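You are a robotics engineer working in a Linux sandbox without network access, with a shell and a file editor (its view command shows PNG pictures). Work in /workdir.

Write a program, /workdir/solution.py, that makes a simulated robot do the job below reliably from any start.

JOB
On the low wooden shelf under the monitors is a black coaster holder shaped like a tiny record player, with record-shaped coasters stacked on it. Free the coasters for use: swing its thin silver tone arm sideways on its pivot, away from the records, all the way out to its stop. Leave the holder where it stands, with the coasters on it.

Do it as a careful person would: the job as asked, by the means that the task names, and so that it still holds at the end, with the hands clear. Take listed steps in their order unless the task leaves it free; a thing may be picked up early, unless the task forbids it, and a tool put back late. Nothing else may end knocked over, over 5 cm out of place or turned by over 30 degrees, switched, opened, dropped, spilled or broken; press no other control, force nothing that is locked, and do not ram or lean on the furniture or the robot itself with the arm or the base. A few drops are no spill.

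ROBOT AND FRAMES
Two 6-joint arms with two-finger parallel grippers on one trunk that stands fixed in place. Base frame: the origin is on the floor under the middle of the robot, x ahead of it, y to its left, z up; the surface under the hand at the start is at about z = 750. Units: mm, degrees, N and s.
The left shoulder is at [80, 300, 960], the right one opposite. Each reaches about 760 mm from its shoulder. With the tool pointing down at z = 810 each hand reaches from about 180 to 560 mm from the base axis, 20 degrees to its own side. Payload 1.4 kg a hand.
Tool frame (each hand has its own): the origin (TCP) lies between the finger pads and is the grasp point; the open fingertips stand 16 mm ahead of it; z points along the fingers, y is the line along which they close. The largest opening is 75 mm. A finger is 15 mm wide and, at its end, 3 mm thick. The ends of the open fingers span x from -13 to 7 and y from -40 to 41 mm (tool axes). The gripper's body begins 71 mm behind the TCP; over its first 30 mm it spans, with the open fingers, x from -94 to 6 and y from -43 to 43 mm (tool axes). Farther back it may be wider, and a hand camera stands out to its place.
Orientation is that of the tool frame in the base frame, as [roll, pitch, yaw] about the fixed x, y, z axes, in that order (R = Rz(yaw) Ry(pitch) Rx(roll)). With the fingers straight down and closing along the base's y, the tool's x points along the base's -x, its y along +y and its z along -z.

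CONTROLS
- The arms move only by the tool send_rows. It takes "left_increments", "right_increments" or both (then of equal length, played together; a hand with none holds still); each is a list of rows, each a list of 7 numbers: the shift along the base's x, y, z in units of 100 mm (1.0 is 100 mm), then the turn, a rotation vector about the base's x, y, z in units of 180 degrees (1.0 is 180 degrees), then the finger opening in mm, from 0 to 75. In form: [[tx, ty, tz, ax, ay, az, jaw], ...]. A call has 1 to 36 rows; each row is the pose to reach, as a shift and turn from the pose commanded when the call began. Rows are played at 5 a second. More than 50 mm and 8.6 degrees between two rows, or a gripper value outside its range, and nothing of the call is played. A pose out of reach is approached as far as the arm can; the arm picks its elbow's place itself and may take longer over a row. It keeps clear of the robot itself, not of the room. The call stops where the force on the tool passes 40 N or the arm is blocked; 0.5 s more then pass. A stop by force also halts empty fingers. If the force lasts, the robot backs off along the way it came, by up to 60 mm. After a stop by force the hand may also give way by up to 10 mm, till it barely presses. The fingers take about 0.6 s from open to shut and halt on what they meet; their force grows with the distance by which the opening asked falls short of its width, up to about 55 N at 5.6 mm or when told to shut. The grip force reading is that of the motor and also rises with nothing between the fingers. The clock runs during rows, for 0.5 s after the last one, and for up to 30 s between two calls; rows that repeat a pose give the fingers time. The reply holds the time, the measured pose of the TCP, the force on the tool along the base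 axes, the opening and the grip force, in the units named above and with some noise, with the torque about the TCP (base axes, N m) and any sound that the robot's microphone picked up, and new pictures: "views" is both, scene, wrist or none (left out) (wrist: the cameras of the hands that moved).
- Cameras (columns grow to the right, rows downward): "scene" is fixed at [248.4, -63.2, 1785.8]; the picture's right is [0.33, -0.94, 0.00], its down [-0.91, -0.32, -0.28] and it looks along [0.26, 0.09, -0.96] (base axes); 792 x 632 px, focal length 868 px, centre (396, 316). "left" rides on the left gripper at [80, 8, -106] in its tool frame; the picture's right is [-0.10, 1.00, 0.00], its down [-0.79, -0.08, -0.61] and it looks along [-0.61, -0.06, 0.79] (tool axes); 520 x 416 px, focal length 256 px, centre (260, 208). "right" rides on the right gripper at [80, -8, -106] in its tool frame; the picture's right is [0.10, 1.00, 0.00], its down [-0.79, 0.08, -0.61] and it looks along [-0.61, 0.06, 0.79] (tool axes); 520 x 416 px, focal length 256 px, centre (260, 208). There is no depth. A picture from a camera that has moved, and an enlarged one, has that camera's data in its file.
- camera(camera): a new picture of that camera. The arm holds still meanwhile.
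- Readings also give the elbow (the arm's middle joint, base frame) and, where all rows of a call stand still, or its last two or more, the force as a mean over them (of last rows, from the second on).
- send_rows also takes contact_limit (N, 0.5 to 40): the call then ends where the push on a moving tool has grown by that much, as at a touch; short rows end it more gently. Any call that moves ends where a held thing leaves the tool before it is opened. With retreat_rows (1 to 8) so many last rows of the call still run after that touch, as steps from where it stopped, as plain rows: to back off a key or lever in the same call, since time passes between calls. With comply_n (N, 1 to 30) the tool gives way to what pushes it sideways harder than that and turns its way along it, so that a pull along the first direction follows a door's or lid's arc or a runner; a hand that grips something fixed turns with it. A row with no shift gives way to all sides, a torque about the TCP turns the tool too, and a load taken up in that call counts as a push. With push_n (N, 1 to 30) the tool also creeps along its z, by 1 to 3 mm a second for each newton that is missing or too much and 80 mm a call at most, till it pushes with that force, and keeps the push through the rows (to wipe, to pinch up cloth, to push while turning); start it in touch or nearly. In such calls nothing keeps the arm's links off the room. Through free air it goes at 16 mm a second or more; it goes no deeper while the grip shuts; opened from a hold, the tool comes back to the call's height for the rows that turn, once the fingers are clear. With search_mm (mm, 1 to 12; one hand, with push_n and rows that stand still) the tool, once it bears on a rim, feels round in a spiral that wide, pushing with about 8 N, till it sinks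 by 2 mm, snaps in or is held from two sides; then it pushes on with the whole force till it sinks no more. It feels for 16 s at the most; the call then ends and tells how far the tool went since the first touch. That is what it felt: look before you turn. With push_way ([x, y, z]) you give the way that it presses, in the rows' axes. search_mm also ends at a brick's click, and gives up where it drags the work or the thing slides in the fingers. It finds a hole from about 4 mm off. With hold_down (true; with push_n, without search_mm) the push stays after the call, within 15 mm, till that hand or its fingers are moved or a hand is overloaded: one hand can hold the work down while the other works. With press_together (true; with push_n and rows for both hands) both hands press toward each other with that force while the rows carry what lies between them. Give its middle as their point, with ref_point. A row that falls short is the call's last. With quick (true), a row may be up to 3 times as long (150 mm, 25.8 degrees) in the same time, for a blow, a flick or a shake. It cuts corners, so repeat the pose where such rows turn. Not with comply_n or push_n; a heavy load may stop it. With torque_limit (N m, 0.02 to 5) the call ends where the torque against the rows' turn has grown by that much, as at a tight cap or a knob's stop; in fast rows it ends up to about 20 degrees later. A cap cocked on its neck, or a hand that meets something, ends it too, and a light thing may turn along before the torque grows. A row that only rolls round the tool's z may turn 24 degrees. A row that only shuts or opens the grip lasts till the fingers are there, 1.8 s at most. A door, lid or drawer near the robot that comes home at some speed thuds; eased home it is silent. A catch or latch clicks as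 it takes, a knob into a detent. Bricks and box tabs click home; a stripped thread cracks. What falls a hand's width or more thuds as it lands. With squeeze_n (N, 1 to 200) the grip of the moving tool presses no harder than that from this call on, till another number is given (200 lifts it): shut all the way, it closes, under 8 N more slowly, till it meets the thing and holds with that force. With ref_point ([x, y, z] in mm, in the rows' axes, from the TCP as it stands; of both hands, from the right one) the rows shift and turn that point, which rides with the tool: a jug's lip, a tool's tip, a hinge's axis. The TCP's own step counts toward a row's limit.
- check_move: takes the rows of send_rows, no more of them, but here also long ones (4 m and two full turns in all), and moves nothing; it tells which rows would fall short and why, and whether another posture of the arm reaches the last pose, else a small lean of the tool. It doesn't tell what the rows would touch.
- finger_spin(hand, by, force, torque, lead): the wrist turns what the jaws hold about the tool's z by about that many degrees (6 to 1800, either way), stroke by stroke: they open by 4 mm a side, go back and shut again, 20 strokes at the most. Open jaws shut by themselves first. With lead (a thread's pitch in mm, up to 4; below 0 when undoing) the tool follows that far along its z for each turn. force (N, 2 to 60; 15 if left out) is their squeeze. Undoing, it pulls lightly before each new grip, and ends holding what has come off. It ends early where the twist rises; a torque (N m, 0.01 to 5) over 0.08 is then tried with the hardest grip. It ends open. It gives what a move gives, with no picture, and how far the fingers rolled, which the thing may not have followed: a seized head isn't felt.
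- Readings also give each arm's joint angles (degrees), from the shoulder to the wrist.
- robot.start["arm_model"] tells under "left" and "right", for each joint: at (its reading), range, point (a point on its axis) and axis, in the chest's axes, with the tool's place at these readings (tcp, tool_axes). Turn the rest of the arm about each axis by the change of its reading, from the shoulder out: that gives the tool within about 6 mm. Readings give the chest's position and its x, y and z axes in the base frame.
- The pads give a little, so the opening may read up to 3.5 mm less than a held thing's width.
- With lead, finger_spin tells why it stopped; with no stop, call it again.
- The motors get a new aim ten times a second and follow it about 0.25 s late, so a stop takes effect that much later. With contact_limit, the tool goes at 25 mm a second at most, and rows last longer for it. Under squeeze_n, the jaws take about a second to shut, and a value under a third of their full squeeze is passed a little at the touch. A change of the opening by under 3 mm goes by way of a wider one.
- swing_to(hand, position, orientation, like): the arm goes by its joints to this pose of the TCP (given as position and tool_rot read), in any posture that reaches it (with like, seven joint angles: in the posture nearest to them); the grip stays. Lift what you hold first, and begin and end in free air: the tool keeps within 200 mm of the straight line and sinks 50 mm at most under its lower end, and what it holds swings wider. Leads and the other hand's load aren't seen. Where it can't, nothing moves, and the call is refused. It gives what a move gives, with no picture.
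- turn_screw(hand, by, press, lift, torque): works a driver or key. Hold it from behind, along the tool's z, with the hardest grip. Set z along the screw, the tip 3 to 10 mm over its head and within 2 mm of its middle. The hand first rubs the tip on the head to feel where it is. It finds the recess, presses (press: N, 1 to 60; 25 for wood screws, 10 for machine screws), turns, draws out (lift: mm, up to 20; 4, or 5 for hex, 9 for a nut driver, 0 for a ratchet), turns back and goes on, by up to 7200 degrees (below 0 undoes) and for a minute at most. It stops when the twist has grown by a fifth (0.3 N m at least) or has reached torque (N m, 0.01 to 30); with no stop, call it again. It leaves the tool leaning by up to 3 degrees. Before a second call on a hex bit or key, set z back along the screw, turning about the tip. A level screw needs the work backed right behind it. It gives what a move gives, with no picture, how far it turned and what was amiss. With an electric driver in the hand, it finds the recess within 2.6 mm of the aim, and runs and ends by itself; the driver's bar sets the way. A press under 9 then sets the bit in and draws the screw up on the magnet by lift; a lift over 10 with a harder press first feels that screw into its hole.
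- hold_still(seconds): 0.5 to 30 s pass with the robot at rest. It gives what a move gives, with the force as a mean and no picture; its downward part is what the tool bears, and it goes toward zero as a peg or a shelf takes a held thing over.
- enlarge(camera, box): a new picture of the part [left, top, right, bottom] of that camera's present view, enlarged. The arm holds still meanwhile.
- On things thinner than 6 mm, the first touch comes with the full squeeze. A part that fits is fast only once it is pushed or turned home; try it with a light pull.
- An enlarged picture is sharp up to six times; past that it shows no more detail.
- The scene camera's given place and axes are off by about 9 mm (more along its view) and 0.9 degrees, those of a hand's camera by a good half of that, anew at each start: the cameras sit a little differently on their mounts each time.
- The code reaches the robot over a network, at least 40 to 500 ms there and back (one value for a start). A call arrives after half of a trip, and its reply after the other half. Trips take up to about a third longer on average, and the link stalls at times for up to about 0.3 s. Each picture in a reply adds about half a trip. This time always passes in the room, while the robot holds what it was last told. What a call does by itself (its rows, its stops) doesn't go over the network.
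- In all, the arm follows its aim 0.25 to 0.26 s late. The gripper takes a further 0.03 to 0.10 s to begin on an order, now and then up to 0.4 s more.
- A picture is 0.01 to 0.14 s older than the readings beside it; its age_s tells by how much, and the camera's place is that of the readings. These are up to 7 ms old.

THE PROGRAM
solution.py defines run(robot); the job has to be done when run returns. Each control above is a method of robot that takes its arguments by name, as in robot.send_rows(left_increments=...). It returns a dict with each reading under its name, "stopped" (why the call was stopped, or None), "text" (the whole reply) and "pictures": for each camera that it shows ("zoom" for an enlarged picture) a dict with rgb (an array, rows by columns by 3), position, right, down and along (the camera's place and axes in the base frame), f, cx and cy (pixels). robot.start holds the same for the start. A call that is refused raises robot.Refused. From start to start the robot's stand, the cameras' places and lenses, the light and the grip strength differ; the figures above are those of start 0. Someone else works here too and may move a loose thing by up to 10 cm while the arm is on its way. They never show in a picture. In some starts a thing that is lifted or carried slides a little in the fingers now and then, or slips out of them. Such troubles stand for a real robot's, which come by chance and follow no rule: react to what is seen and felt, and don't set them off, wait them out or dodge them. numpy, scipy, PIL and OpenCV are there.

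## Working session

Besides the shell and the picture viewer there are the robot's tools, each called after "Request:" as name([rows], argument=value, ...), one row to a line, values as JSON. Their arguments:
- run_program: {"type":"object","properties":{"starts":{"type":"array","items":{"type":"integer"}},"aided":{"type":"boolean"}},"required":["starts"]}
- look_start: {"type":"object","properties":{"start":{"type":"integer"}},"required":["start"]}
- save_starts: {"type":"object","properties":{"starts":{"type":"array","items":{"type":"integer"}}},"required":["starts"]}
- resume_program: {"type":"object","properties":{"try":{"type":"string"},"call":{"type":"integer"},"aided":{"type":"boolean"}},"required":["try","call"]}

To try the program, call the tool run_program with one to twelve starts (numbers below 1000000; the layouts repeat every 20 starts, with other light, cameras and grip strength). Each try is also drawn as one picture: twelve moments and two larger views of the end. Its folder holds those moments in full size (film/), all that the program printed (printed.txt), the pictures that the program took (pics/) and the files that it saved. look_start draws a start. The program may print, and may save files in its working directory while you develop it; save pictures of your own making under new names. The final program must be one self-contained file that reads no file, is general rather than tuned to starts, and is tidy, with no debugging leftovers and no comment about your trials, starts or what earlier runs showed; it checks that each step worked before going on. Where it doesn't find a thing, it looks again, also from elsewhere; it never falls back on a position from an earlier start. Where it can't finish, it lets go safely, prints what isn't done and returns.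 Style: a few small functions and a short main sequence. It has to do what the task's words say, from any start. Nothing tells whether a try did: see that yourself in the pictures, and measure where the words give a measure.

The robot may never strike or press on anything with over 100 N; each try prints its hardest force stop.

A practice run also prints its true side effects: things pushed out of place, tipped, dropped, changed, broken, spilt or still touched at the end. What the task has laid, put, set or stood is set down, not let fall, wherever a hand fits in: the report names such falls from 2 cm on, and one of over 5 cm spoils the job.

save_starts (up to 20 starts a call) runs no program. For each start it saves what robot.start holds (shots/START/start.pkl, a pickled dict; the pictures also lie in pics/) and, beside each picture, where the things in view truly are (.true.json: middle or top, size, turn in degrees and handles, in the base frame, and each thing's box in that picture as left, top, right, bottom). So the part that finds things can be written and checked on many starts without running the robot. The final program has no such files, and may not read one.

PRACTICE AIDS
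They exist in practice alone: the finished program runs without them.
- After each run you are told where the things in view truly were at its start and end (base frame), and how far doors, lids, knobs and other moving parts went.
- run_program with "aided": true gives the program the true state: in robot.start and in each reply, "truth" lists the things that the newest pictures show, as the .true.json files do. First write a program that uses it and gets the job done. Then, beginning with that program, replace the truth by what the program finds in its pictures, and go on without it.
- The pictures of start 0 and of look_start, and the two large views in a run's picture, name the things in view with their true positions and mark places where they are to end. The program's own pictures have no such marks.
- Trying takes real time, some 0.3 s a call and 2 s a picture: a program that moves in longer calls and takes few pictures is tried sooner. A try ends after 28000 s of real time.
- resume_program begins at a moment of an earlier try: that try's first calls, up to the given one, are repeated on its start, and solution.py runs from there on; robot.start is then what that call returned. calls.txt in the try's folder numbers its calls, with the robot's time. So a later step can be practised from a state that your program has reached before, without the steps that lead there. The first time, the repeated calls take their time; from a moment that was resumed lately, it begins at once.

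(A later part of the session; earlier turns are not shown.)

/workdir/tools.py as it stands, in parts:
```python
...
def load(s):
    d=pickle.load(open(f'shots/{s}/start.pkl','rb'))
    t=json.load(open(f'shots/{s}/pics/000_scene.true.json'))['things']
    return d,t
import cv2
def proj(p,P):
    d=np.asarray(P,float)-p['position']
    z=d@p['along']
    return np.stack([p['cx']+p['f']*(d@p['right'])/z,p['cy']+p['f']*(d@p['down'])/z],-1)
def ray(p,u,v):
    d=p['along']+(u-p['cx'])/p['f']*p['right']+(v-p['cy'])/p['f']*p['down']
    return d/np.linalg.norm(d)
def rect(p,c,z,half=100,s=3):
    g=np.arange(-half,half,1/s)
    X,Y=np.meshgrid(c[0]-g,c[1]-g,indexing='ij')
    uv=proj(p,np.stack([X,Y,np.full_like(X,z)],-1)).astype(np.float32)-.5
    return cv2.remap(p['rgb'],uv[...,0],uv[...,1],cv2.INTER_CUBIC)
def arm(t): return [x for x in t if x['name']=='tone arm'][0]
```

View /workdir/m_tri.png

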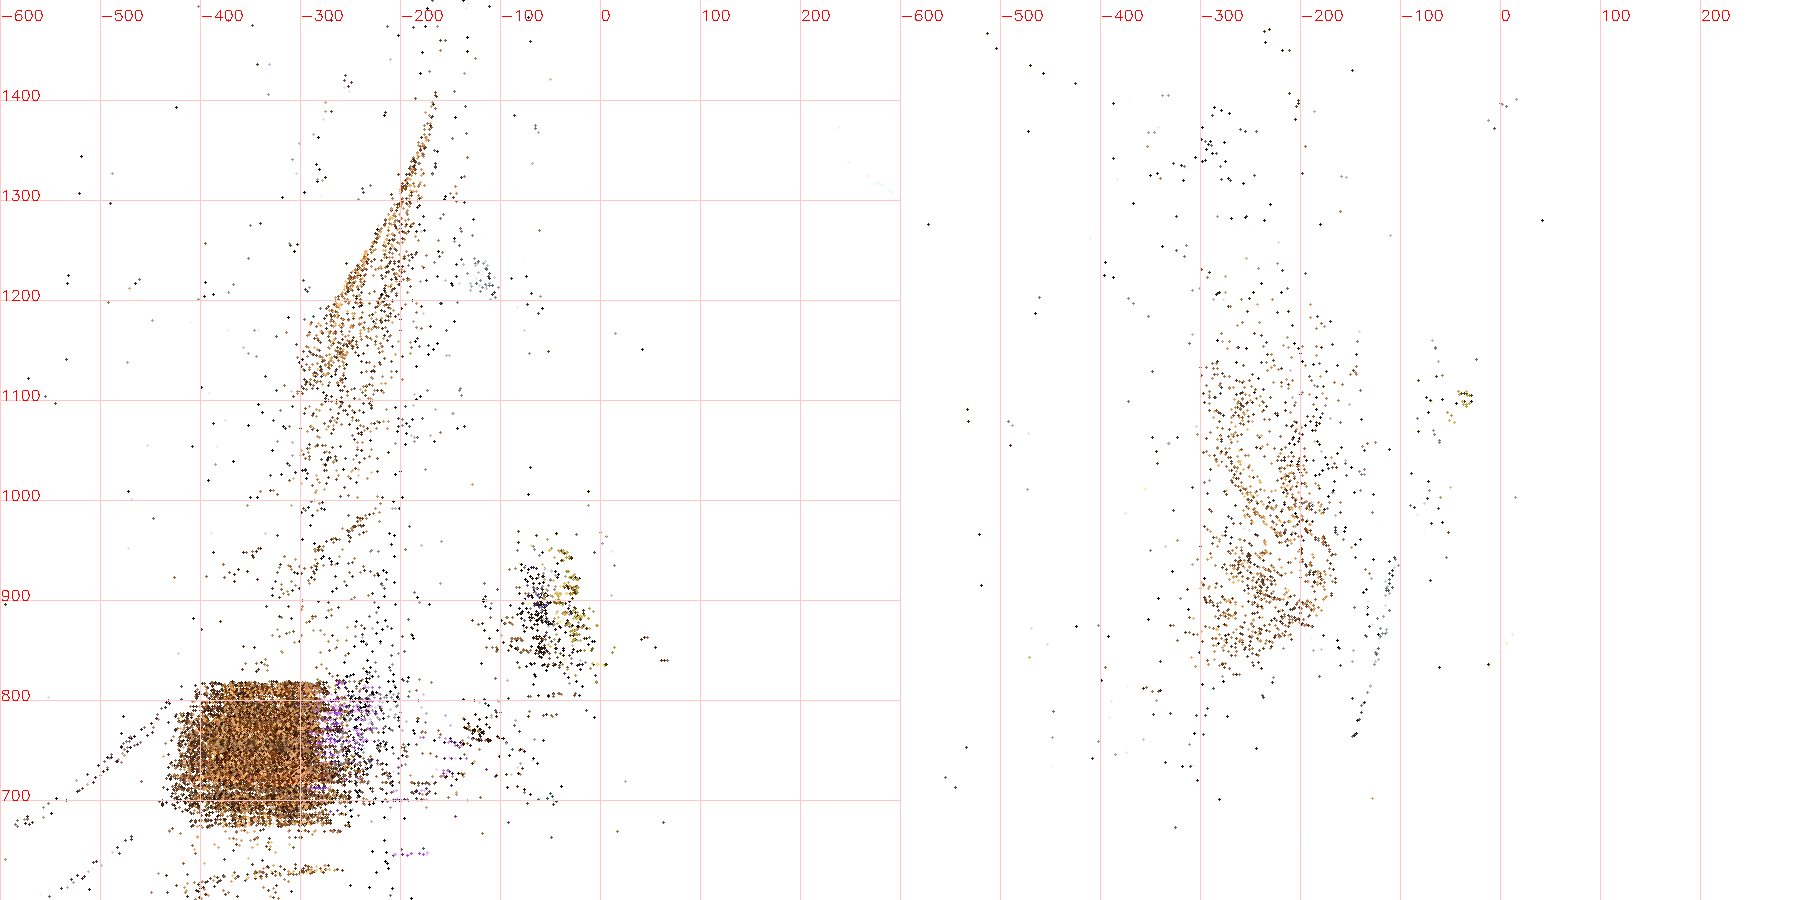

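View /workdir/m_rect.png

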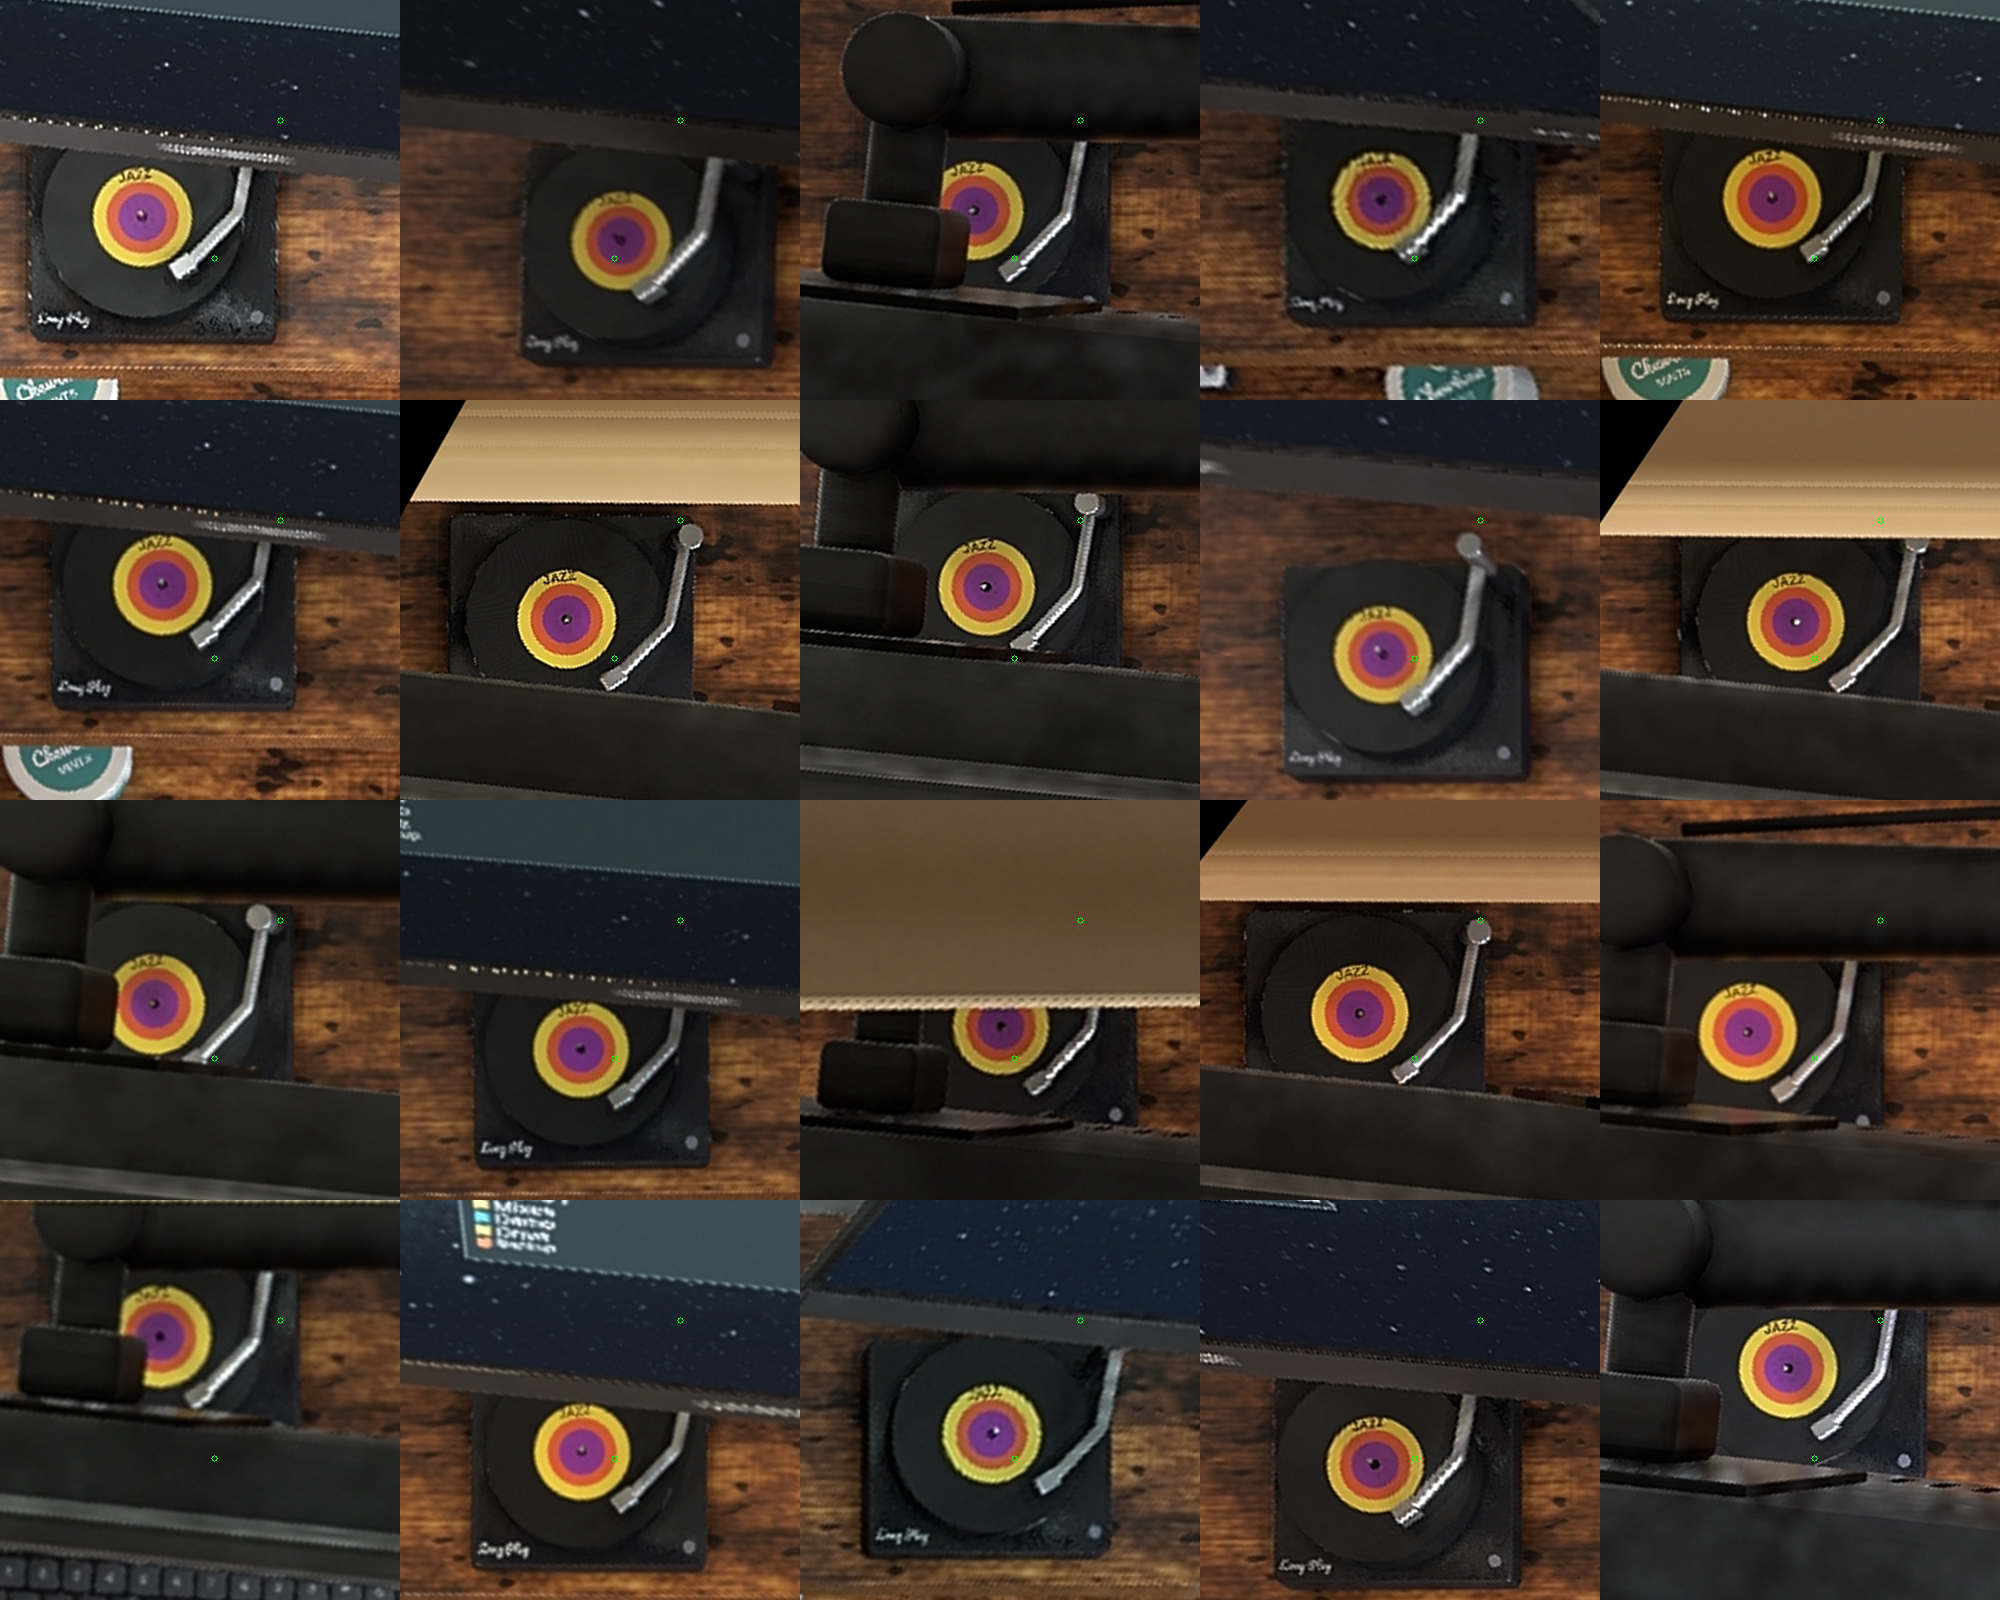

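```bash
cd /workdir; cat > kin.py <<'E'
import numpy as np,pickle
from scipy.spatial.transform import Rotation as Rot
from scipy.optimize import least_squares
M=pickle.load(open('shots/0/start.pkl','rb'))['arm_model']
def fk(h,q):
    m=M[h];R=np.eye(3);t=np.zeros(3);pts=[]
    for i in range(7):
        a=np.array(m['axis'][i]);p=np.array(m['point'][i]);pts.append(R@p+t+[0,0,960])
        r=Rot.from_rotvec(a*np.radians(q[i]-m['at'][i])).as_matrix()
        t=t+R@(p-r@p);R=R@r
    return R@np.array(m['tcp'])+t+[0,0,960],R@np.array(m['tool_axes']).T,pts
def ik(h,P,Rm):
    m=M[h];idx=[0,1,3,4,5,6];rg=np.array(m['range'])[idx]
    def full(x):
        q=np.zeros(7);q[idx]=x;return q
    def f(x):
        p,R,_=fk(h,full(x));return np.r_[p-P,Rot.from_matrix(R@Rm.T).as_rotvec()*300]
    r=least_squares(f,np.array(m['at'])[idx],bounds=(rg[:,0],rg[:,1]))
    return full(r.x),np.linalg.norm(r.fun)
D=np.diag([-1.,1,-1])
def ori(yaw,pitch,roll):
    return Rot.from_euler('z',yaw,degrees=True).as_matrix()@Rot.from_euler('y',-pitch,degrees=True).as_matrix()@D@Rot.from_euler('z',roll,degrees=True).as_matrix()
if __name__=='__main__':
    np.set_printoptions(precision=0,suppress=True,linewidth=200)
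    for h,yaws in(('left',(-45,-25,0)),('right',(0,25,45))):
      for yaw in yaws:
        for pitch in(45,60):
          for roll in(-110,-90,0,90,110):
            R=ori(yaw,pitch,roll)
            out=[ik(h,np.array(P),R) for P in([675,85,905],[690,-65,905])]
            print(h,yaw,pitch,roll,'cam',R@[80,0,-106],'body',R@[-44,0,-86],[(q,round(e)) for q,e in out])
E
python3 kin.py | sed 's/array//g'
```

```text
left -45 45 -110 cam [-92. -14.  94.] body [-21.  80.  50.] [(([10., 67.,  0., 36., 38., 66., 83.]), 0), (([24., 80.,  0., 14., 40., 76., 96.]), 35)]
left -45 45 -90 cam [-110.   -4.   75.] body [-12.  74.  61.] [(([10., 77.,  0., 14., 50., 66., 64.]), 2), (([24., 79.,  0., 14., 39., 76., 77.]), 45)]
left -45 45 0 cam [-93.  93.  18.] body [-21.  21.  92.] [(([ 16.,  74.,   0.,  14.,  50.,  70., -21.]), 9), (([ 28.,  77.,   0.,  14.,  39.,  79., -11.]), 61)]
left -45 45 90 cam [  4. 110.  75.] body [-74.  12.  61.] [(([  18.,   52.,    0.,   61.,   25.,   71., -110.]), 0), (([  31.,   78.,    0.,   14.,   41.,   80., -100.]), 23)]
left -45 45 110 cam [14. 92. 94.] body [-80.  21.  50.] [(([  20.,   50.,    0.,   70.,   16.,   75., -118.]), 54), (([  31.,   79.,    0.,   14.,   41.,   81., -118.]), 17)]
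left -45 60 -110 cam [-108.    2.   77.] body [-29.  87.  30.] [(([ 8., 58.,  0., 65.,  3., 59., 90.]), 0), (([23., 84.,  0., 14., 24., 71., 98.]), 1)]
left -45 60 -90 cam [-121.    8.   53.] body [-22.  84.  43.] [(([ 9., 59.,  0., 59.,  7., 59., 70.]), 0), (([23., 83.,  0., 14., 24., 71., 79.]), 9)]
left -45 60 0 cam [-93.  93. -16.] body [-37.  37.  81.] [(([ 14.,  54.,   0.,  60.,  10.,  63., -17.]), 0), (([27., 79.,  0., 14., 26., 75., -9.]), 18)]
left -45 60 90 cam [ -8. 121.  53.] body [-84.  22.  43.] [(([  17.,   47.,    0.,   82.,   -6.,   66., -105.]), 0), (([ 31.,  68.,   0.,  44.,   9.,  78., -97.]), 0)]
left -45 60 110 cam [ -2. 108.  77.] body [-87.  29.  30.] [(([  18.,   47.,    0.,   87.,  -14.,   67., -118.]), 33), (([  30.,   66.,    0.,   50.,    5.,   77., -118.]), 0)]
left -25 45 -110 cam [-82. -45.  94.] body [-47.  68.  50.] [(([ 13.,  54.,   0.,  62.,  20.,  82., 102.]), 0), (([ 27.,  79.,   0.,  14.,  40.,  92., 112.]), 16)]
left -25 45 -90 cam [-102.  -41.   75.] body [-37.  66.  61.] [(([13., 56.,  0., 54., 25., 82., 82.]), 0), (([27., 79.,  0., 14., 40., 92., 92.]), 26)]
left -25 45 0 cam [-119.   56.   18.] body [-27.  13.  92.] [(([18., 69.,  0., 23., 43., 85., -5.]), 0), (([31., 77.,  0., 14., 38., 94.,  4.]), 58)]
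left -25 45 90 cam [-34. 104.  75.] body [-74. -14.  61.] [(([ 23.,  53.,   0.,  61.,  21.,  88., -92.]), 0), (([ 35.,  79.,   0.,  14.,  39.,  96., -84.]), 34)]
left -25 45 110 cam [-19.  92.  94.] body [-82.  -7.  50.] [(([  22.,   51.,    0.,   68.,   17.,   88., -112.]), 0), (([  35.,   80.,    0.,   14.,   40.,   97., -104.]), 24)]
left -25 60 -110 cam [-103.  -35.   77.] body [-57.  72.  30.] [(([ 13.,  50.,   0.,  82., -11.,  80., 104.]), 0), (([ 27.,  67.,   0.,  48.,   5.,  92., 111.]), 0)]
left -25 60 -90 cam [-117.  -34.   53.] body [-49.  71.  43.] [(([13., 50.,  0., 78., -7., 79., 84.]), 0), (([27., 69.,  0., 41., 10., 92., 91.]), 0)]
left -25 60 0 cam [-119.   56.  -16.] body [-48.  22.  81.] [(([18., 50.,  0., 69.,  1., 84., -4.]), 0), (([31., 79.,  0., 14., 26., 95.,  3.]), 14)]
left -25 60 90 cam [-49. 111.  53.] body [-86.  -8.  43.] [(([ 23.,  48.,   0.,  83., -10.,  88., -91.]), 0), (([ 36.,  75.,   0.,  29.,  16.,  99., -85.]), 0)]
left -25 60 110 cam [-39. 101.  77.] body [-92.  -3.  30.] [(([  22.,   48.,    0.,   86.,  -14.,   88., -111.]), 0), (([  35.,   71.,    0.,   40.,    9.,   99., -105.]), 0)]
left 0 45 -110 cam [-56. -75.  94.] body [-71.  41.  50.] [(([ 18.,  50.,   0.,  69.,  16., 102., 118.]), 28), (([ 30.,  79.,   0.,  14.,  40., 108., 118.]), 73)]
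left 0 45 -90 cam [-75. -80.  75.] body [-61.  44.  61.] [(([ 19.,  52.,   0.,  63.,  22., 103., 104.]), 0), (([ 32.,  78.,   0.,  14.,  45., 112., 113.]), 28)]
left 0 45 0 cam [-132.    0.   18.] body [-30.   0.  92.] [(([ 22.,  74.,   0.,  14.,  49., 105.,  16.]), 4), (([ 34.,  77.,   0.,  14.,  41., 112.,  23.]), 71)]
left 0 45 90 cam [-75.  80.  75.] body [-61. -44.  61.] [(([ 28.,  65.,   0.,  37.,  36., 109., -70.]), 0), (([ 38.,  80.,   0.,  14.,  40., 114., -65.]), 68)]
left 0 45 110 cam [-56.  75.  94.] body [-71. -41.  50.] [(([ 28.,  61.,   0.,  48.,  30., 109., -90.]), 0), (([ 39.,  80.,   0.,  14.,  41., 114., -85.]), 59)]
left 0 60 -110 cam [-78. -75.  77.] body [-82.  41.  30.] [(([ 20.,  47.,   0.,  87., -13., 107., 118.]), 12), (([ 32.,  67.,   0.,  49.,   4., 117., 118.]), 46)]
left 0 60 -90 cam [-92. -80.  53.] body [-74.  44.  43.] [(([ 20.,  47.,   0.,  84.,  -9., 107., 100.]), 0), (([ 33.,  71.,   0.,  36.,  17., 119., 108.]), 0)]
left 0 60 0 cam [-132.    0.  -16.] body [-52.   0.  81.] [(([ 24.,  52.,   0.,  64.,   6., 110.,  12.]), 0), (([ 36.,  80.,   0.,  14.,  28., 119.,  18.]), 33)]
left 0 60 90 cam [-92.  80.  53.] body [-74. -44.  43.] [(([ 29.,  55.,   0.,  67.,   1., 115., -75.]), 0), (([ 40.,  83.,   0.,  14.,  26., 122., -70.]), 37)]
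left 0 60 110 cam [-78.  75.  77.] body [-82. -41.  30.] [(([ 29.,  55.,   0.,  72.,  -3., 115., -95.]), 0), (([ 40.,  85.,   0.,  14.,  26., 122., -89.]), 30)]
right 0 45 -110 cam [-56. -75.  94.] body [-71.  41.  50.] [(([ 41.,  80.,   0.,  14.,  41., 116., -83.]), 61), (([ 29.,  75.,   0.,  20.,  44., 110., -89.]), 0)]
right 0 45 -90 cam [-75. -80.  75.] body [-61.  44.  61.] [(([ 40.,  80.,   0.,  14.,  41., 115., -64.]), 70), (([ 28.,  77.,   0.,  14.,  47., 109., -70.]), 9)]
right 0 45 0 cam [-132.    0.   18.] body [-30.   0.  92.] [(([ 36.,  77.,   0.,  14.,  42., 113.,  24.]), 71), (([ 23.,  75.,   0.,  14.,  47., 106.,  16.]), 21)]
right 0 45 90 cam [-75.  80.  75.] body [-61. -44.  61.] [(([ 34.,  78.,   0.,  14.,  45., 113., 115.]), 27), (([ 20.,  58.,   0.,  50.,  28., 104., 105.]), 0)]
right 0 45 110 cam [-56.  75.  94.] body [-71. -41.  50.] [(([ 32.,  79.,   0.,  14.,  40., 110., 118.]), 81), (([ 19.,  55.,   0.,  59.,  21., 102., 118.]), 33)]
right 0 60 -110 cam [-78. -75.  77.] body [-82.  41.  30.] [(([ 42.,  84.,   0.,  14.,  26., 124., -88.]), 32), (([ 30.,  61.,   0.,  60.,   3., 116., -94.]), 0)]
right 0 60 -90 cam [-92. -80.  53.] body [-74.  44.  43.] [(([ 42.,  83.,   0.,  14.,  26., 123., -69.]), 39), (([ 30.,  62.,   0.,  55.,   7., 116., -74.]), 0)]
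right 0 60 0 cam [-132.    0.  -16.] body [-52.   0.  81.] [(([ 38.,  79.,   0.,  14.,  29., 121.,  20.]), 33), (([ 25.,  59.,   0.,  51.,  12., 111.,  13.]), 0)]
right 0 60 90 cam [-92.  80.  53.] body [-74. -44.  43.] [(([ 36.,  71.,   0.,  36.,  18., 121., 110.]), 0), (([ 21.,  51.,   0.,  75.,  -5., 108., 101.]), 0)]
right 0 60 110 cam [-78.  75.  77.] body [-82. -41.  30.] [(([ 35.,  67.,   0.,  51.,   2., 119., 118.]), 52), (([ 21.,  51.,   0.,  79.,  -9., 108., 118.]), 16)]
right 25 45 -110 cam [-19. -92.  94.] body [-82.   7.  50.] [(([  37.,   80.,    0.,   14.,   40.,   98., -102.]), 24), (([  24.,   57.,    0.,   56.,   22.,   89., -111.]), 0)]
right 25 45 -90 cam [ -34. -104.   75.] body [-74.  14.  61.] [(([ 37.,  79.,   0.,  14.,  40.,  98., -82.]), 34), (([ 24.,  60.,   0.,  48.,  27.,  89., -91.]), 0)]
right 25 45 0 cam [-119.  -56.   18.] body [-27. -13.  92.] [(([33., 77.,  0., 14., 39., 95.,  5.]), 56), (([20., 74.,  0., 14., 45., 86., -4.]), 14)]
right 25 45 90 cam [-102.   41.   75.] body [-37. -66.  61.] [(([29., 78.,  0., 14., 40., 93., 93.]), 23), (([15., 64.,  0., 40., 31., 83., 83.]), 0)]
right 25 45 110 cam [-82.  45.  94.] body [-47. -68.  50.] [(([ 30.,  79.,   0.,  14.,  41.,  93., 113.]), 13), (([ 15.,  60.,   0.,  51.,  25.,  83., 103.]), 0)]
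right 25 60 -110 cam [ -39. -101.   77.] body [-92.   3.  30.] [(([  38.,   71.,    0.,   40.,    9.,  101., -103.]), 0), (([  24.,   52.,    0.,   78.,  -10.,   89., -111.]), 0)]
right 25 60 -90 cam [ -49. -111.   53.] body [-86.   8.  43.] [(([ 38.,  75.,   0.,  29.,  17., 101., -83.]), 0), (([ 24.,  52.,   0.,  74.,  -6.,  89., -91.]), 0)]
right 25 60 0 cam [-119.  -56.  -16.] body [-48. -22.  81.] [(([33., 79.,  0., 14., 26., 97.,  4.]), 12), (([19., 56.,  0., 58.,  6., 85., -3.]), 0)]
right 25 60 90 cam [-117.   34.   53.] body [-49. -71.  43.] [(([29., 68.,  0., 44.,  8., 94., 92.]), 0), (([15., 55.,  0., 70., -4., 81., 85.]), 0)]
right 25 60 110 cam [-103.   35.   77.] body [-57. -72.  30.] [(([ 30.,  66.,   0.,  51.,   3.,  94., 112.]), 0), (([ 15.,  54.,   0.,  74.,  -7.,  81., 105.]), 0)]
right 45 45 -110 cam [ 14. -92.  94.] body [-80. -21.  50.] [(([  33.,   79.,    0.,   14.,   42.,   82., -118.]), 12), (([  22.,   55.,    0.,   59.,   21.,   75., -118.]), 50)]
right 45 45 -90 cam [   4. -110.   75.] body [-74. -12.  61.] [(([ 34.,  78.,   0.,  14.,  41.,  82., -98.]), 21), (([  20.,   59.,    0.,   49.,   30.,   72., -109.]), 0)]
right 45 45 0 cam [-93. -93.  18.] body [-21. -21.  92.] [(([ 30.,  77.,   0.,  14.,  39.,  80., -10.]), 58), (([ 17.,  75.,   0.,  14.,  47.,  71., -20.]), 24)]
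right 45 45 90 cam [-110.    4.   75.] body [-12. -74.  61.] [(([26., 79.,  0., 14., 39., 78., 78.]), 41), (([12., 77.,  0., 14., 47., 68., 66.]), 16)]
right 45 45 110 cam [-92.  14.  94.] body [-21. -80.  50.] [(([26., 80.,  0., 14., 40., 77., 97.]), 31), (([11., 78.,  0., 14., 47., 67., 85.]), 6)]
right 45 60 -110 cam [  -2. -108.   77.] body [-87. -29.  30.] [(([  33.,   65.,    0.,   52.,    3.,   79., -116.]), 0), (([  19.,   52.,    0.,   79.,  -10.,   68., -118.]), 29)]
right 45 60 -90 cam [  -8. -121.   53.] body [-84. -22.  43.] [(([ 33.,  67.,   0.,  46.,   8.,  80., -96.]), 0), (([  18.,   52.,    0.,   74.,   -3.,   67., -104.]), 0)]
right 45 60 0 cam [-93. -93. -16.] body [-37. -37.  81.] [(([30., 79.,  0., 14., 26., 77., -8.]), 15), (([ 15.,  61.,   0.,  48.,  15.,  65., -16.]), 0)]
right 45 60 90 cam [-121.   -8.   53.] body [-22. -84.  43.] [(([25., 83.,  0., 14., 25., 73., 80.]), 4), (([10., 65.,  0., 48., 12., 60., 71.]), 0)]
right 45 60 110 cam [-108.   -2.   77.] body [-29. -87.  30.] [(([ 25.,  77.,   0.,  29.,  16.,  73., 100.]), 0), (([10., 63.,  0., 55.,  7., 60., 91.]), 0)]
```

```bash
cd /workdir; cat > solution.py <<'E'
import numpy as np, pickle
from scipy.spatial.transform import Rotation as Rot
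def ori(yaw,pitch,roll):
    return Rot.from_euler('ZY',[yaw,-pitch],degrees=True)*Rot.from_euler('y',180,degrees=True)*Rot.from_euler('z',roll,degrees=True)
LOG=[]
def go(robot,st,h,P,R,jaw,step=25,views='none'):
    p=np.array(st[h+'_position']);r=Rot.from_euler('xyz',st[h+'_tool_rot'],degrees=True)
    d=np.array(P)-p;w=(R*r.inv()).as_rotvec(degrees=True)
    n=int(max(np.linalg.norm(d)/step,np.linalg.norm(w)/7,1))+1
    rows=[[*(d*k/n/100),*(w*k/n/180),jaw] for k in list(range(1,n+1))+[n,n]]
    st=robot.send_rows(**{h+'_increments':rows},views=views)
    print(h,np.round(P),st[h+'_position'],st[h+'_tool_rot'],st[h+'_contact_force'],st[h+'_joint angles'],st['stopped'])
    LOG.append(st)
    return st
def run(robot):
    st=robot.start
    a=[t for t in st['truth'] if t['name']=='tone arm'][0] if isinstance(st['truth'],list) else None
    pv=np.array(a['pivot']);print(a)
    st=go(robot,st,'left',pv+[-230,130,50],ori(-35,55,90),75,views='both')
    st=go(robot,st,'left',pv+[-150,30,40],ori(-35,55,90),0,views='both')
    st=go(robot,st,'left',pv+[-100,45,30],ori(-35,55,90),0,views='both')
    LOG.append(robot.enlarge(camera='left',box=[130,60,390,268]))
    st=go(robot,st,'right',pv+[-240,-170,20],ori(40,60,90),75,views='both')
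    st=go(robot,st,'left',pv+[-200,100,50],ori(-35,55,90),0)
    st=go(robot,st,'left',pv+[-200,100,50],ori(-25,55,-90),0,views='both')
    st=go(robot,st,'left',pv+[-110,50,30],ori(-25,55,-90),0,views='both')
    LOG.append(robot.camera(camera='right'))
    print(st['text'])
    pickle.dump(LOG,open('log.pkl','wb'))
E
```

```text
(no output)
```

Request:
run_program(starts=[0], aided=true)

```text
start 0: the program ran to its end; ended at 19 s after 9 calls; force stops 0; side effects: tone arm was not taken as far as it goes; picture: runs/002_start0/film.png
truly, at the start (base frame, mm): tone arm middle [710.0, 47.0, 902.0], turned to 0.0 degrees (shut 0.0, open 75.0); cord sleeve middle [416.0, 399.0, 758.0], turned -87.0 degrees; keyboard control key middle [500.0, 234.0, 759.0], slid to -0.0 (shut 0.0, open 2.0); keyboard function key middle [498.0, 208.0, 759.0], slid to -0.0 (shut 0.0, open 2.0); keyboard shift key middle [518.0, 226.0, 759.0], slid to -0.0 (shut 0.0, open 2.0); upright mouse middle [548.0, -345.0, 792.0], turned -102.0 degrees; headphone lead middle [503.0, 403.0, 758.0]; keyboard alt key middle [497.0, 185.0, 759.0], slid to -0.0 (shut 0.0, open 2.0); upper mouse button middle [574.0, -358.0, 813.0], slid to -0.0 (shut 0.0, open 1.0); mouse mat middle [546.0, -313.0, 751.0], turned -94.0 degrees; keyboard caps lock key middle [537.0, 229.0, 759.0], slid to -0.0 (shut 0.0, open 2.0); keyboard z key middle [516.0, 196.0, 759.0], slid to -0.0 (shut 0.0, open 2.0); keyboard keypad enter key middle [487.0, -159.0, 759.0], slid to -0.0 (shut 0.0, open 2.0); keyboard a key middle [535.0, 204.0, 759.0], slid to -0.0 (shut 0.0, open 2.0); keyboard x key middle [515.0, 177.0, 759.0], slid to -0.0 (shut 0.0, open 2.0); keyboard tab key middle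 [555.0, 231.0, 759.0], slid to -0.0 (shut 0.0, open 2.0)
truly, at the end (base frame, mm): tone arm middle [710.0, 47.0, 902.0], turned to 0.0 degrees (shut 0.0, open 75.0); keyboard keypad three key middle [497.0, -141.0, 759.0], slid to -0.0 (shut 0.0, open 2.0); keyboard keypad two key middle [498.0, -123.0, 759.0], slid to -0.0 (shut 0.0, open 2.0); keyboard keypad six key middle [516.0, -142.0, 759.0], slid to -0.0 (shut 0.0, open 2.0); keyboard keypad dot key middle [479.0, -140.0, 759.0], slid to -0.0 (shut 0.0, open 2.0); keyboard keypad five key middle [517.0, -124.0, 759.0], slid to -0.0 (shut 0.0, open 2.0); keyboard keypad enter key middle [487.0, -159.0, 759.0], slid to -0.0 (shut 0.0, open 2.0); keyboard keypad zero key middle [480.0, -113.0, 759.0], slid to -0.0 (shut 0.0, open 2.0); keyboard keypad one key middle [499.0, -104.0, 759.0], slid to -0.0 (shut 0.0, open 2.0); keyboard keypad plus key middle [524.0, -161.0, 759.0], slid to -0.0 (shut 0.0, open 2.0); keyboard keypad nine key middle [534.0, -143.0, 759.0], slid to -0.0 (shut 0.0, open 2.0); keyboard keypad four key middle [518.0, -105.0, 759.0], slid to -0.0 (shut 0.0, open 2.0); keyboard keypad eight key middle [535.0, -125.0, 759.0], slid to -0.0 (shut 0.0, open 2.0); keyboard keypad seven key middle [536.0, -107.0, 759.0], slid to -0.0 (shut 0.0, open 2.0); keyboard keypad star key middle [553.0, -144.0, 759.0], slid to -0.0 (shut 0.0, open 2.0); keyboard keypad slash key middle [554.0, -126.0, 759.0], slid to -0.0 (shut 0.0, open 2.0)
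truly, parts that move: tone arm turns from 0 (shut) to 75 (open) degrees: 0 at the start, 0 to 0 on the way, 0 at the end; keyboard control key slides from 0 (shut) to 2 (open) mm: -0 at the start, -0 to -0 on the way, -0 at the end; keyboard function key slides from 0 (shut) to 2 (open) mm: -0 at the start, -0 to -0 on the way, -0 at the end; keyboard shift key slides from 0 (shut) to 2 (open) mm: -0 at the start, -0 to -0 on the way, -0 at the end; keyboard alt key slides from 0 (shut) to 2 (open) mm: -0 at the start, -0 to -0 on the way, -0 at the end; upper mouse button slides from 0 (shut) to 1 (open) mm: -0 at the start, -0 to -0 on the way, -0 at the end; keyboard caps lock key slides from 0 (shut) to 2 (open) mm: -0 at the start, -0 to -0 on the way, -0 at the end; keyboard z key slides from 0 (shut) to 2 (open) mm: -0 at the start, -0 to -0 on the way, -0 at the end
{'name': 'tone arm', 'centre': [710.0, 47.0, 902.0], 'handles': [[669.0, 70.0, 900.0]], 'moves': 'turns', 'axis': [0.0, 0.0, 1.0], 'pivot': [738.0, 37.0, 897.0], 'now': 0.0, 'shut_open': [0.0, 75.0]}
left [508. 167. 947.] [508.4, 166.2, 951.6] [124.7, -0.2, 55.0] [-0.5, -0.6, 2.0] [16.4, 6.5, 0.0, 129.0, -9.3, 74.9, -101.0] None
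left [588.  67. 937.] [586.7, 68.6, 936.8] [124.4, -0.1, 54.8] [-3.2, 2.4, -0.4] [25.8, 29.2, 0.0, 102.5, -6.9, 82.4, -95.3] None
left [638.  82. 927.] [637.7, 80.6, 927.5] [125.3, 0.2, 55.5] [-6.1, 2.1, 0.0] [22.0, 38.4, 0.0, 88.6, -1.0, 79.7, -97.2] None
right [ 498. -133.  917.] [499.4, -133.9, 922.0] [119.5, 0.4, 129.9] [0.9, -1.1, 1.6] [6.4, 18.9, 0.0, 125.4, -20.2, 61.5, 71.6] None
left [538. 137. 947.] [539.7, 135.6, 937.9] [126.4, 0.6, 55.1] [4.5, -2.0, -2.0] [19.6, 16.0, 0.0, 119.3, -7.8, 77.4, -98.8] None
left [538. 137. 947.] [539.3, 135.5, 940.1] [128.5, -13.6, 44.1] [3.9, -1.2, -0.3] [19.1, 15.7, 0.0, 121.3, -8.6, 77.2, -117.2] None
left [628.  87. 927.] [539.3, 135.4, 940.0] [128.5, -13.6, 44.1] [4.7, -1.0, -0.3] [19.1, 15.7, 0.0, 121.3, -8.5, 77.2, -117.1] None
clock: 18.5
left_position: [539.3, 135.4, 940.0]
left_tool_rot: [128.5, -13.6, 44.1]
left_contact_force: [4.7, -1.0, -0.3]
left_moment: [-0.01, 0.02, 0.01]
left_opening: 0.0
left_grasp_force: 41.4
left_joint angles: [19.1, 15.7, 0.0, 121.3, -8.5, 77.2, -117.1]
left_elbow: [146.0, 268.7, 1216.5]
left hand out of reach, approached as far as the arm can: row 1 (row 1: joint 6 at its end (1 is at the shoulder); short by 4.0 mm and 7.0 degrees)
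right_position: [499.1, -133.8, 921.7]
right_tool_rot: [119.6, 0.4, 129.9]
right_contact_force: [0.5, -1.4, 1.0]
right_moment: [0.0, 0.05, 0.05]
right_opening: 74.9
right_grasp_force: 0.1
right_joint angles: [6.4, 18.9, 0.0, 125.4, -20.2, 61.5, 71.6]
right_elbow: [164.6, -287.9, 1209.8]
left joints allow a turn about the tool's z of: [0.0, -240.0]
chest position: [-0.0, 0.1, 959.8]
chest axes: [[1.0, 0.0, 0.0], [0.0, 1.0, 0.0], [0.0, 0.0, 1.0]]
```

```bash
cd /workdir; ls -R runs/002_start0; cat runs/002_start0/calls.txt
```

```text
runs/002_start0:
calls.txt
film
film.png
log.pkl
pics
printed.txt
solution.py

runs/002_start0/film:
00_0s.png
01_5s.png
02_5s.png
03_7s.png
04_9s.png
05_9s.png
06_13s.png
07_13s.png
08_17s.png
09_18s.png
10_18s.png
11_19s.png

runs/002_start0/pics:
000_left.json
000_left.png
000_right.json
000_right.png
000_scene.json
000_scene.png
001_left.json
001_left.png
001_scene.json
001_scene.png
002_left.json
002_left.png
002_scene.json
002_scene.png
003_left.json
003_left.png
003_scene.json
003_scene.png
004_zoom.json
004_zoom.png
005_right.json
005_right.png
005_scene.json
005_scene.png
007_left.json
007_left.png
007_scene.json
007_scene.png
008_left.json
008_left.png
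008_scene.json
008_scene.png
009_right.json
009_right.png
1 4.9 s send_rows
2 7.5 s send_rows
3 9.4 s send_rows
4 10.0 s enlarge
5 13.4 s send_rows
6 15.8 s send_rows
7 17.2 s send_rows
8 18.5 s send_rows
9 18.9 s camera
```

View /workdir/runs/002_start0/film.png

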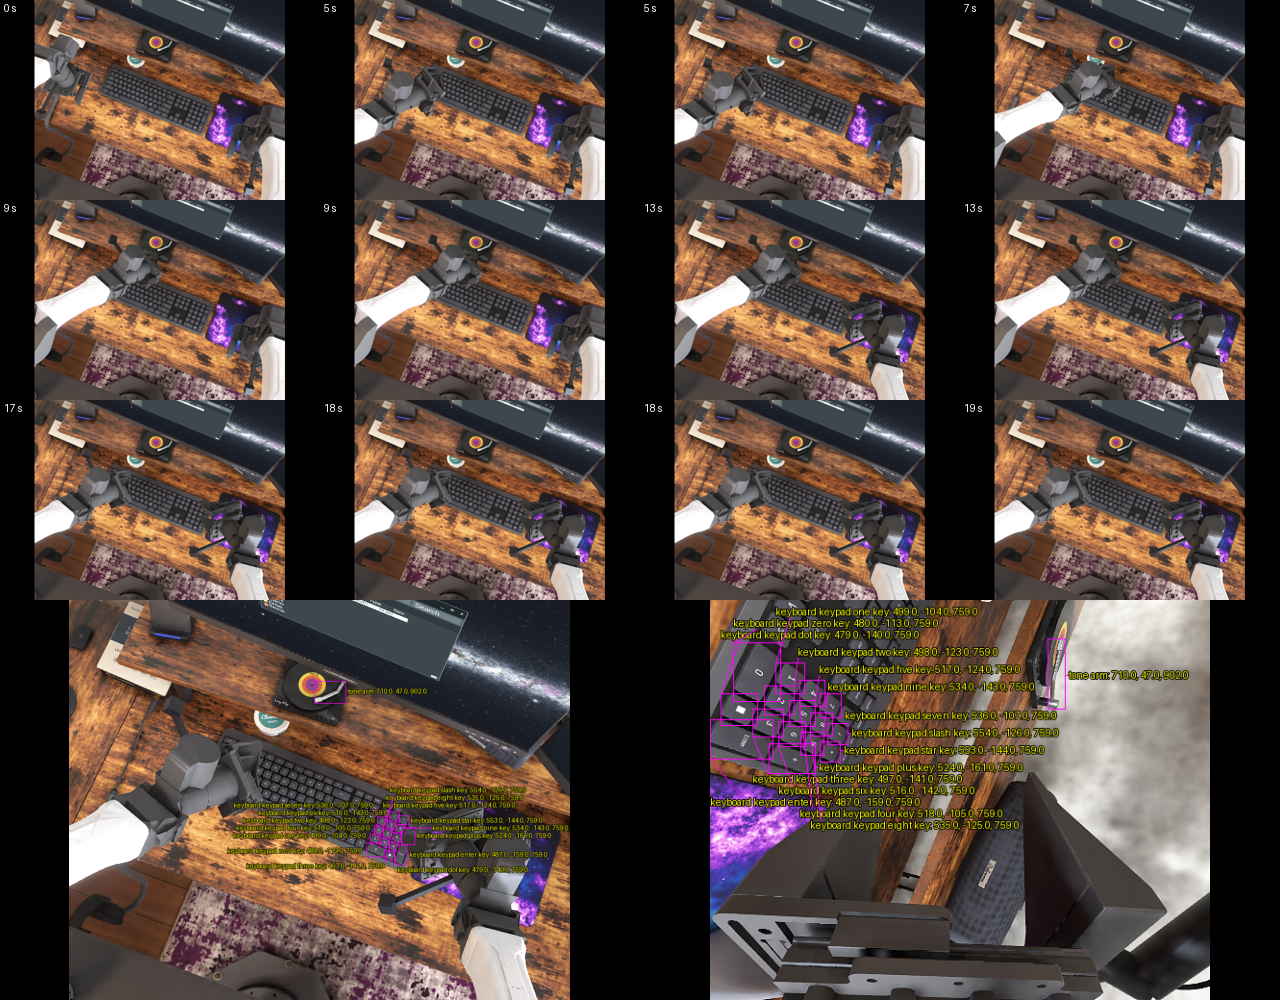

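```bash
cd /workdir; cat > mont.py <<'E'
import sys
from PIL import Image,ImageDraw
out,cols,w=sys.argv[1],int(sys.argv[2]),int(sys.argv[3]);fs=sys.argv[4:]
h=int(w*.8);M=Image.new('RGB',(cols*w,(len(fs)+cols-1)//cols*h))
for i,f in enumerate(fs):
    im=Image.open(f).convert('RGB');s=min(w/im.width,h/im.height);im=im.resize((int(im.width*s),int(im.height*s)),Image.LANCZOS)
    ImageDraw.Draw(im).text((3,3),f[-34:],fill=(0,255,0));M.paste(im,(i%cols*w,i//cols*h))
M.save(out)
E
cd runs/002_start0/pics; python3 ../../../mont.py /workdir/m.png 3 660 001_left.png 002_left.png 003_left.png 004_zoom.png 005_right.png 003_scene.png; cat 004_zoom.json 003_left.json
```

```text
{"position": [615.1, 192.3, 995.3], "right": [0.4212, -0.4051, 0.8115], "down": [-0.8934, -0.3397, 0.2941], "along": [0.1565, -0.8488, -0.505], "f": 511.7, "cx": 260.0, "cy": 296.0, "age_s": 0.037}{"position": [615.1, 192.3, 995.3], "right": [0.4213, -0.4051, 0.8114], "down": [-0.8934, -0.3397, 0.2941], "along": [0.1565, -0.8488, -0.505], "f": 255.9, "cx": 260.0, "cy": 208.0, "age_s": 0.038}
```

View /workdir/m.png

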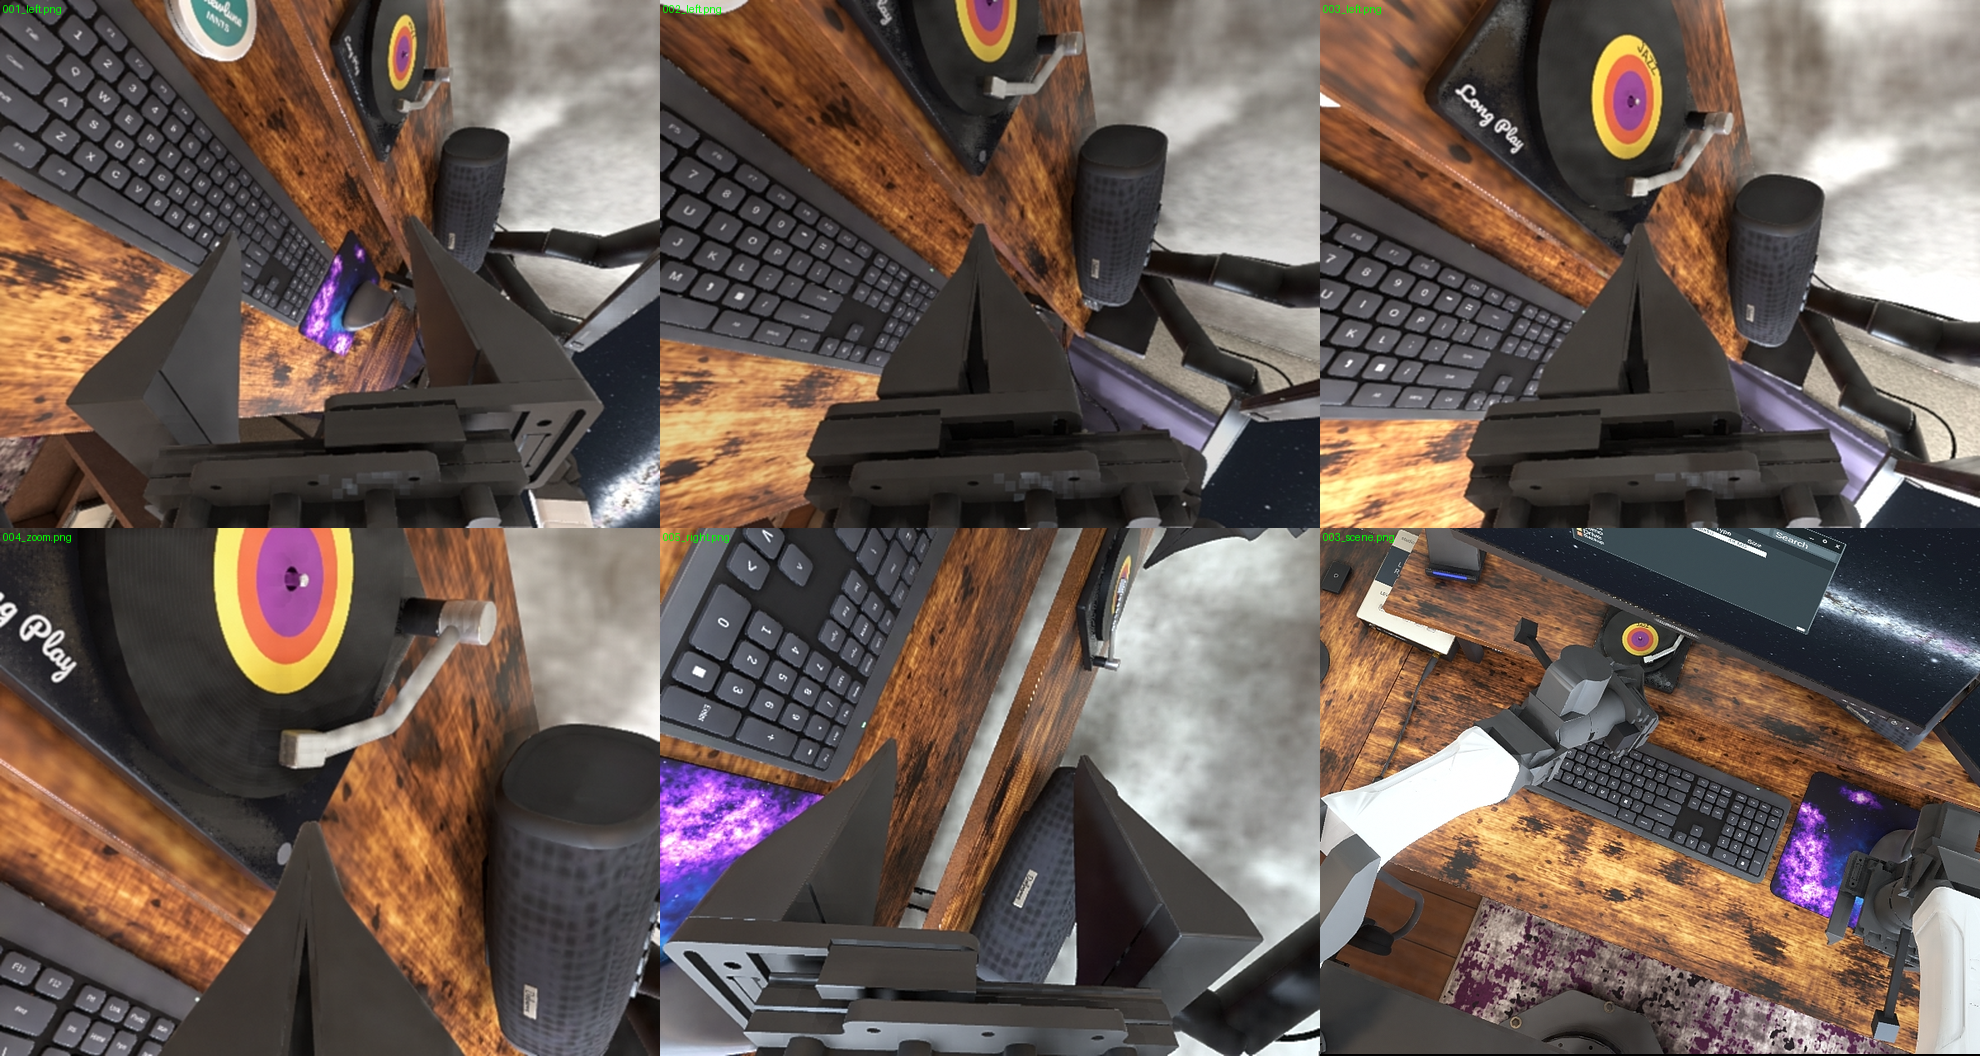

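```bash
cd /workdir; python3 - <<'E'
s=open('solution.py').read()
s=s[:s.index('def run(robot)')]
open('common.txt','w').write(s)
s+='''
def proj(p,P):
    d=np.asarray(P,float)-p['position'];z=d@p['along']
    return np.array([p['cx']+p['f']*(d@p['right'])/z,p['cy']+p['f']*(d@p['down'])/z])
def zoom(robot,cam,p,P,w):
    H,W=p['rgb'].shape[:2];h=w*H/W
    u,v=proj(p,P);l=int(np.clip(u-w/2,0,W-w));t=int(np.clip(v-h/2,0,H-h))
    LOG.append(robot.enlarge(camera=cam,box=[l,t,l+int(w),t+int(h)]))
def run(robot):
    st=robot.start
    a=[t for t in st['truth'] if t['name']=='tone arm'][0]
    pv=np.array(a['pivot']);sc=st['pictures']['scene']
    zoom(robot,'scene',sc,pv+[-45,45,0],200)
    zoom(robot,'scene',sc,st['left_position'],200)
    st=go(robot,st,'left',pv+[-230,130,50],ori(-35,55,90),75)
    for off,o in (([-130,90,50],(-35,55,90)),([-100,50,25],(-35,55,90)),([-130,30,-10],(-30,65,75)),([-150,60,40],(-15,45,90))):
        st=go(robot,st,'left',pv+off,ori(*o),0,views='wrist')
        zoom(robot,'left',st['pictures']['left'],pv+[-45,40,0],210)
    st=go(robot,st,'left',pv+[-110,60,25],ori(-35,55,90),0)
    st=go(robot,st,'right',pv+[-260,-150,20],ori(20,60,0),75)
    st=go(robot,st,'right',pv+[-170,-90,20],ori(20,60,20),75,views='wrist')
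    zoom(robot,'right',st['pictures']['right'],pv+[-60,40,10],170)
    pickle.dump(LOG,open('log.pkl','wb'))
'''
open('solution.py','w').write(s)
E
```

```text
(no output)
```

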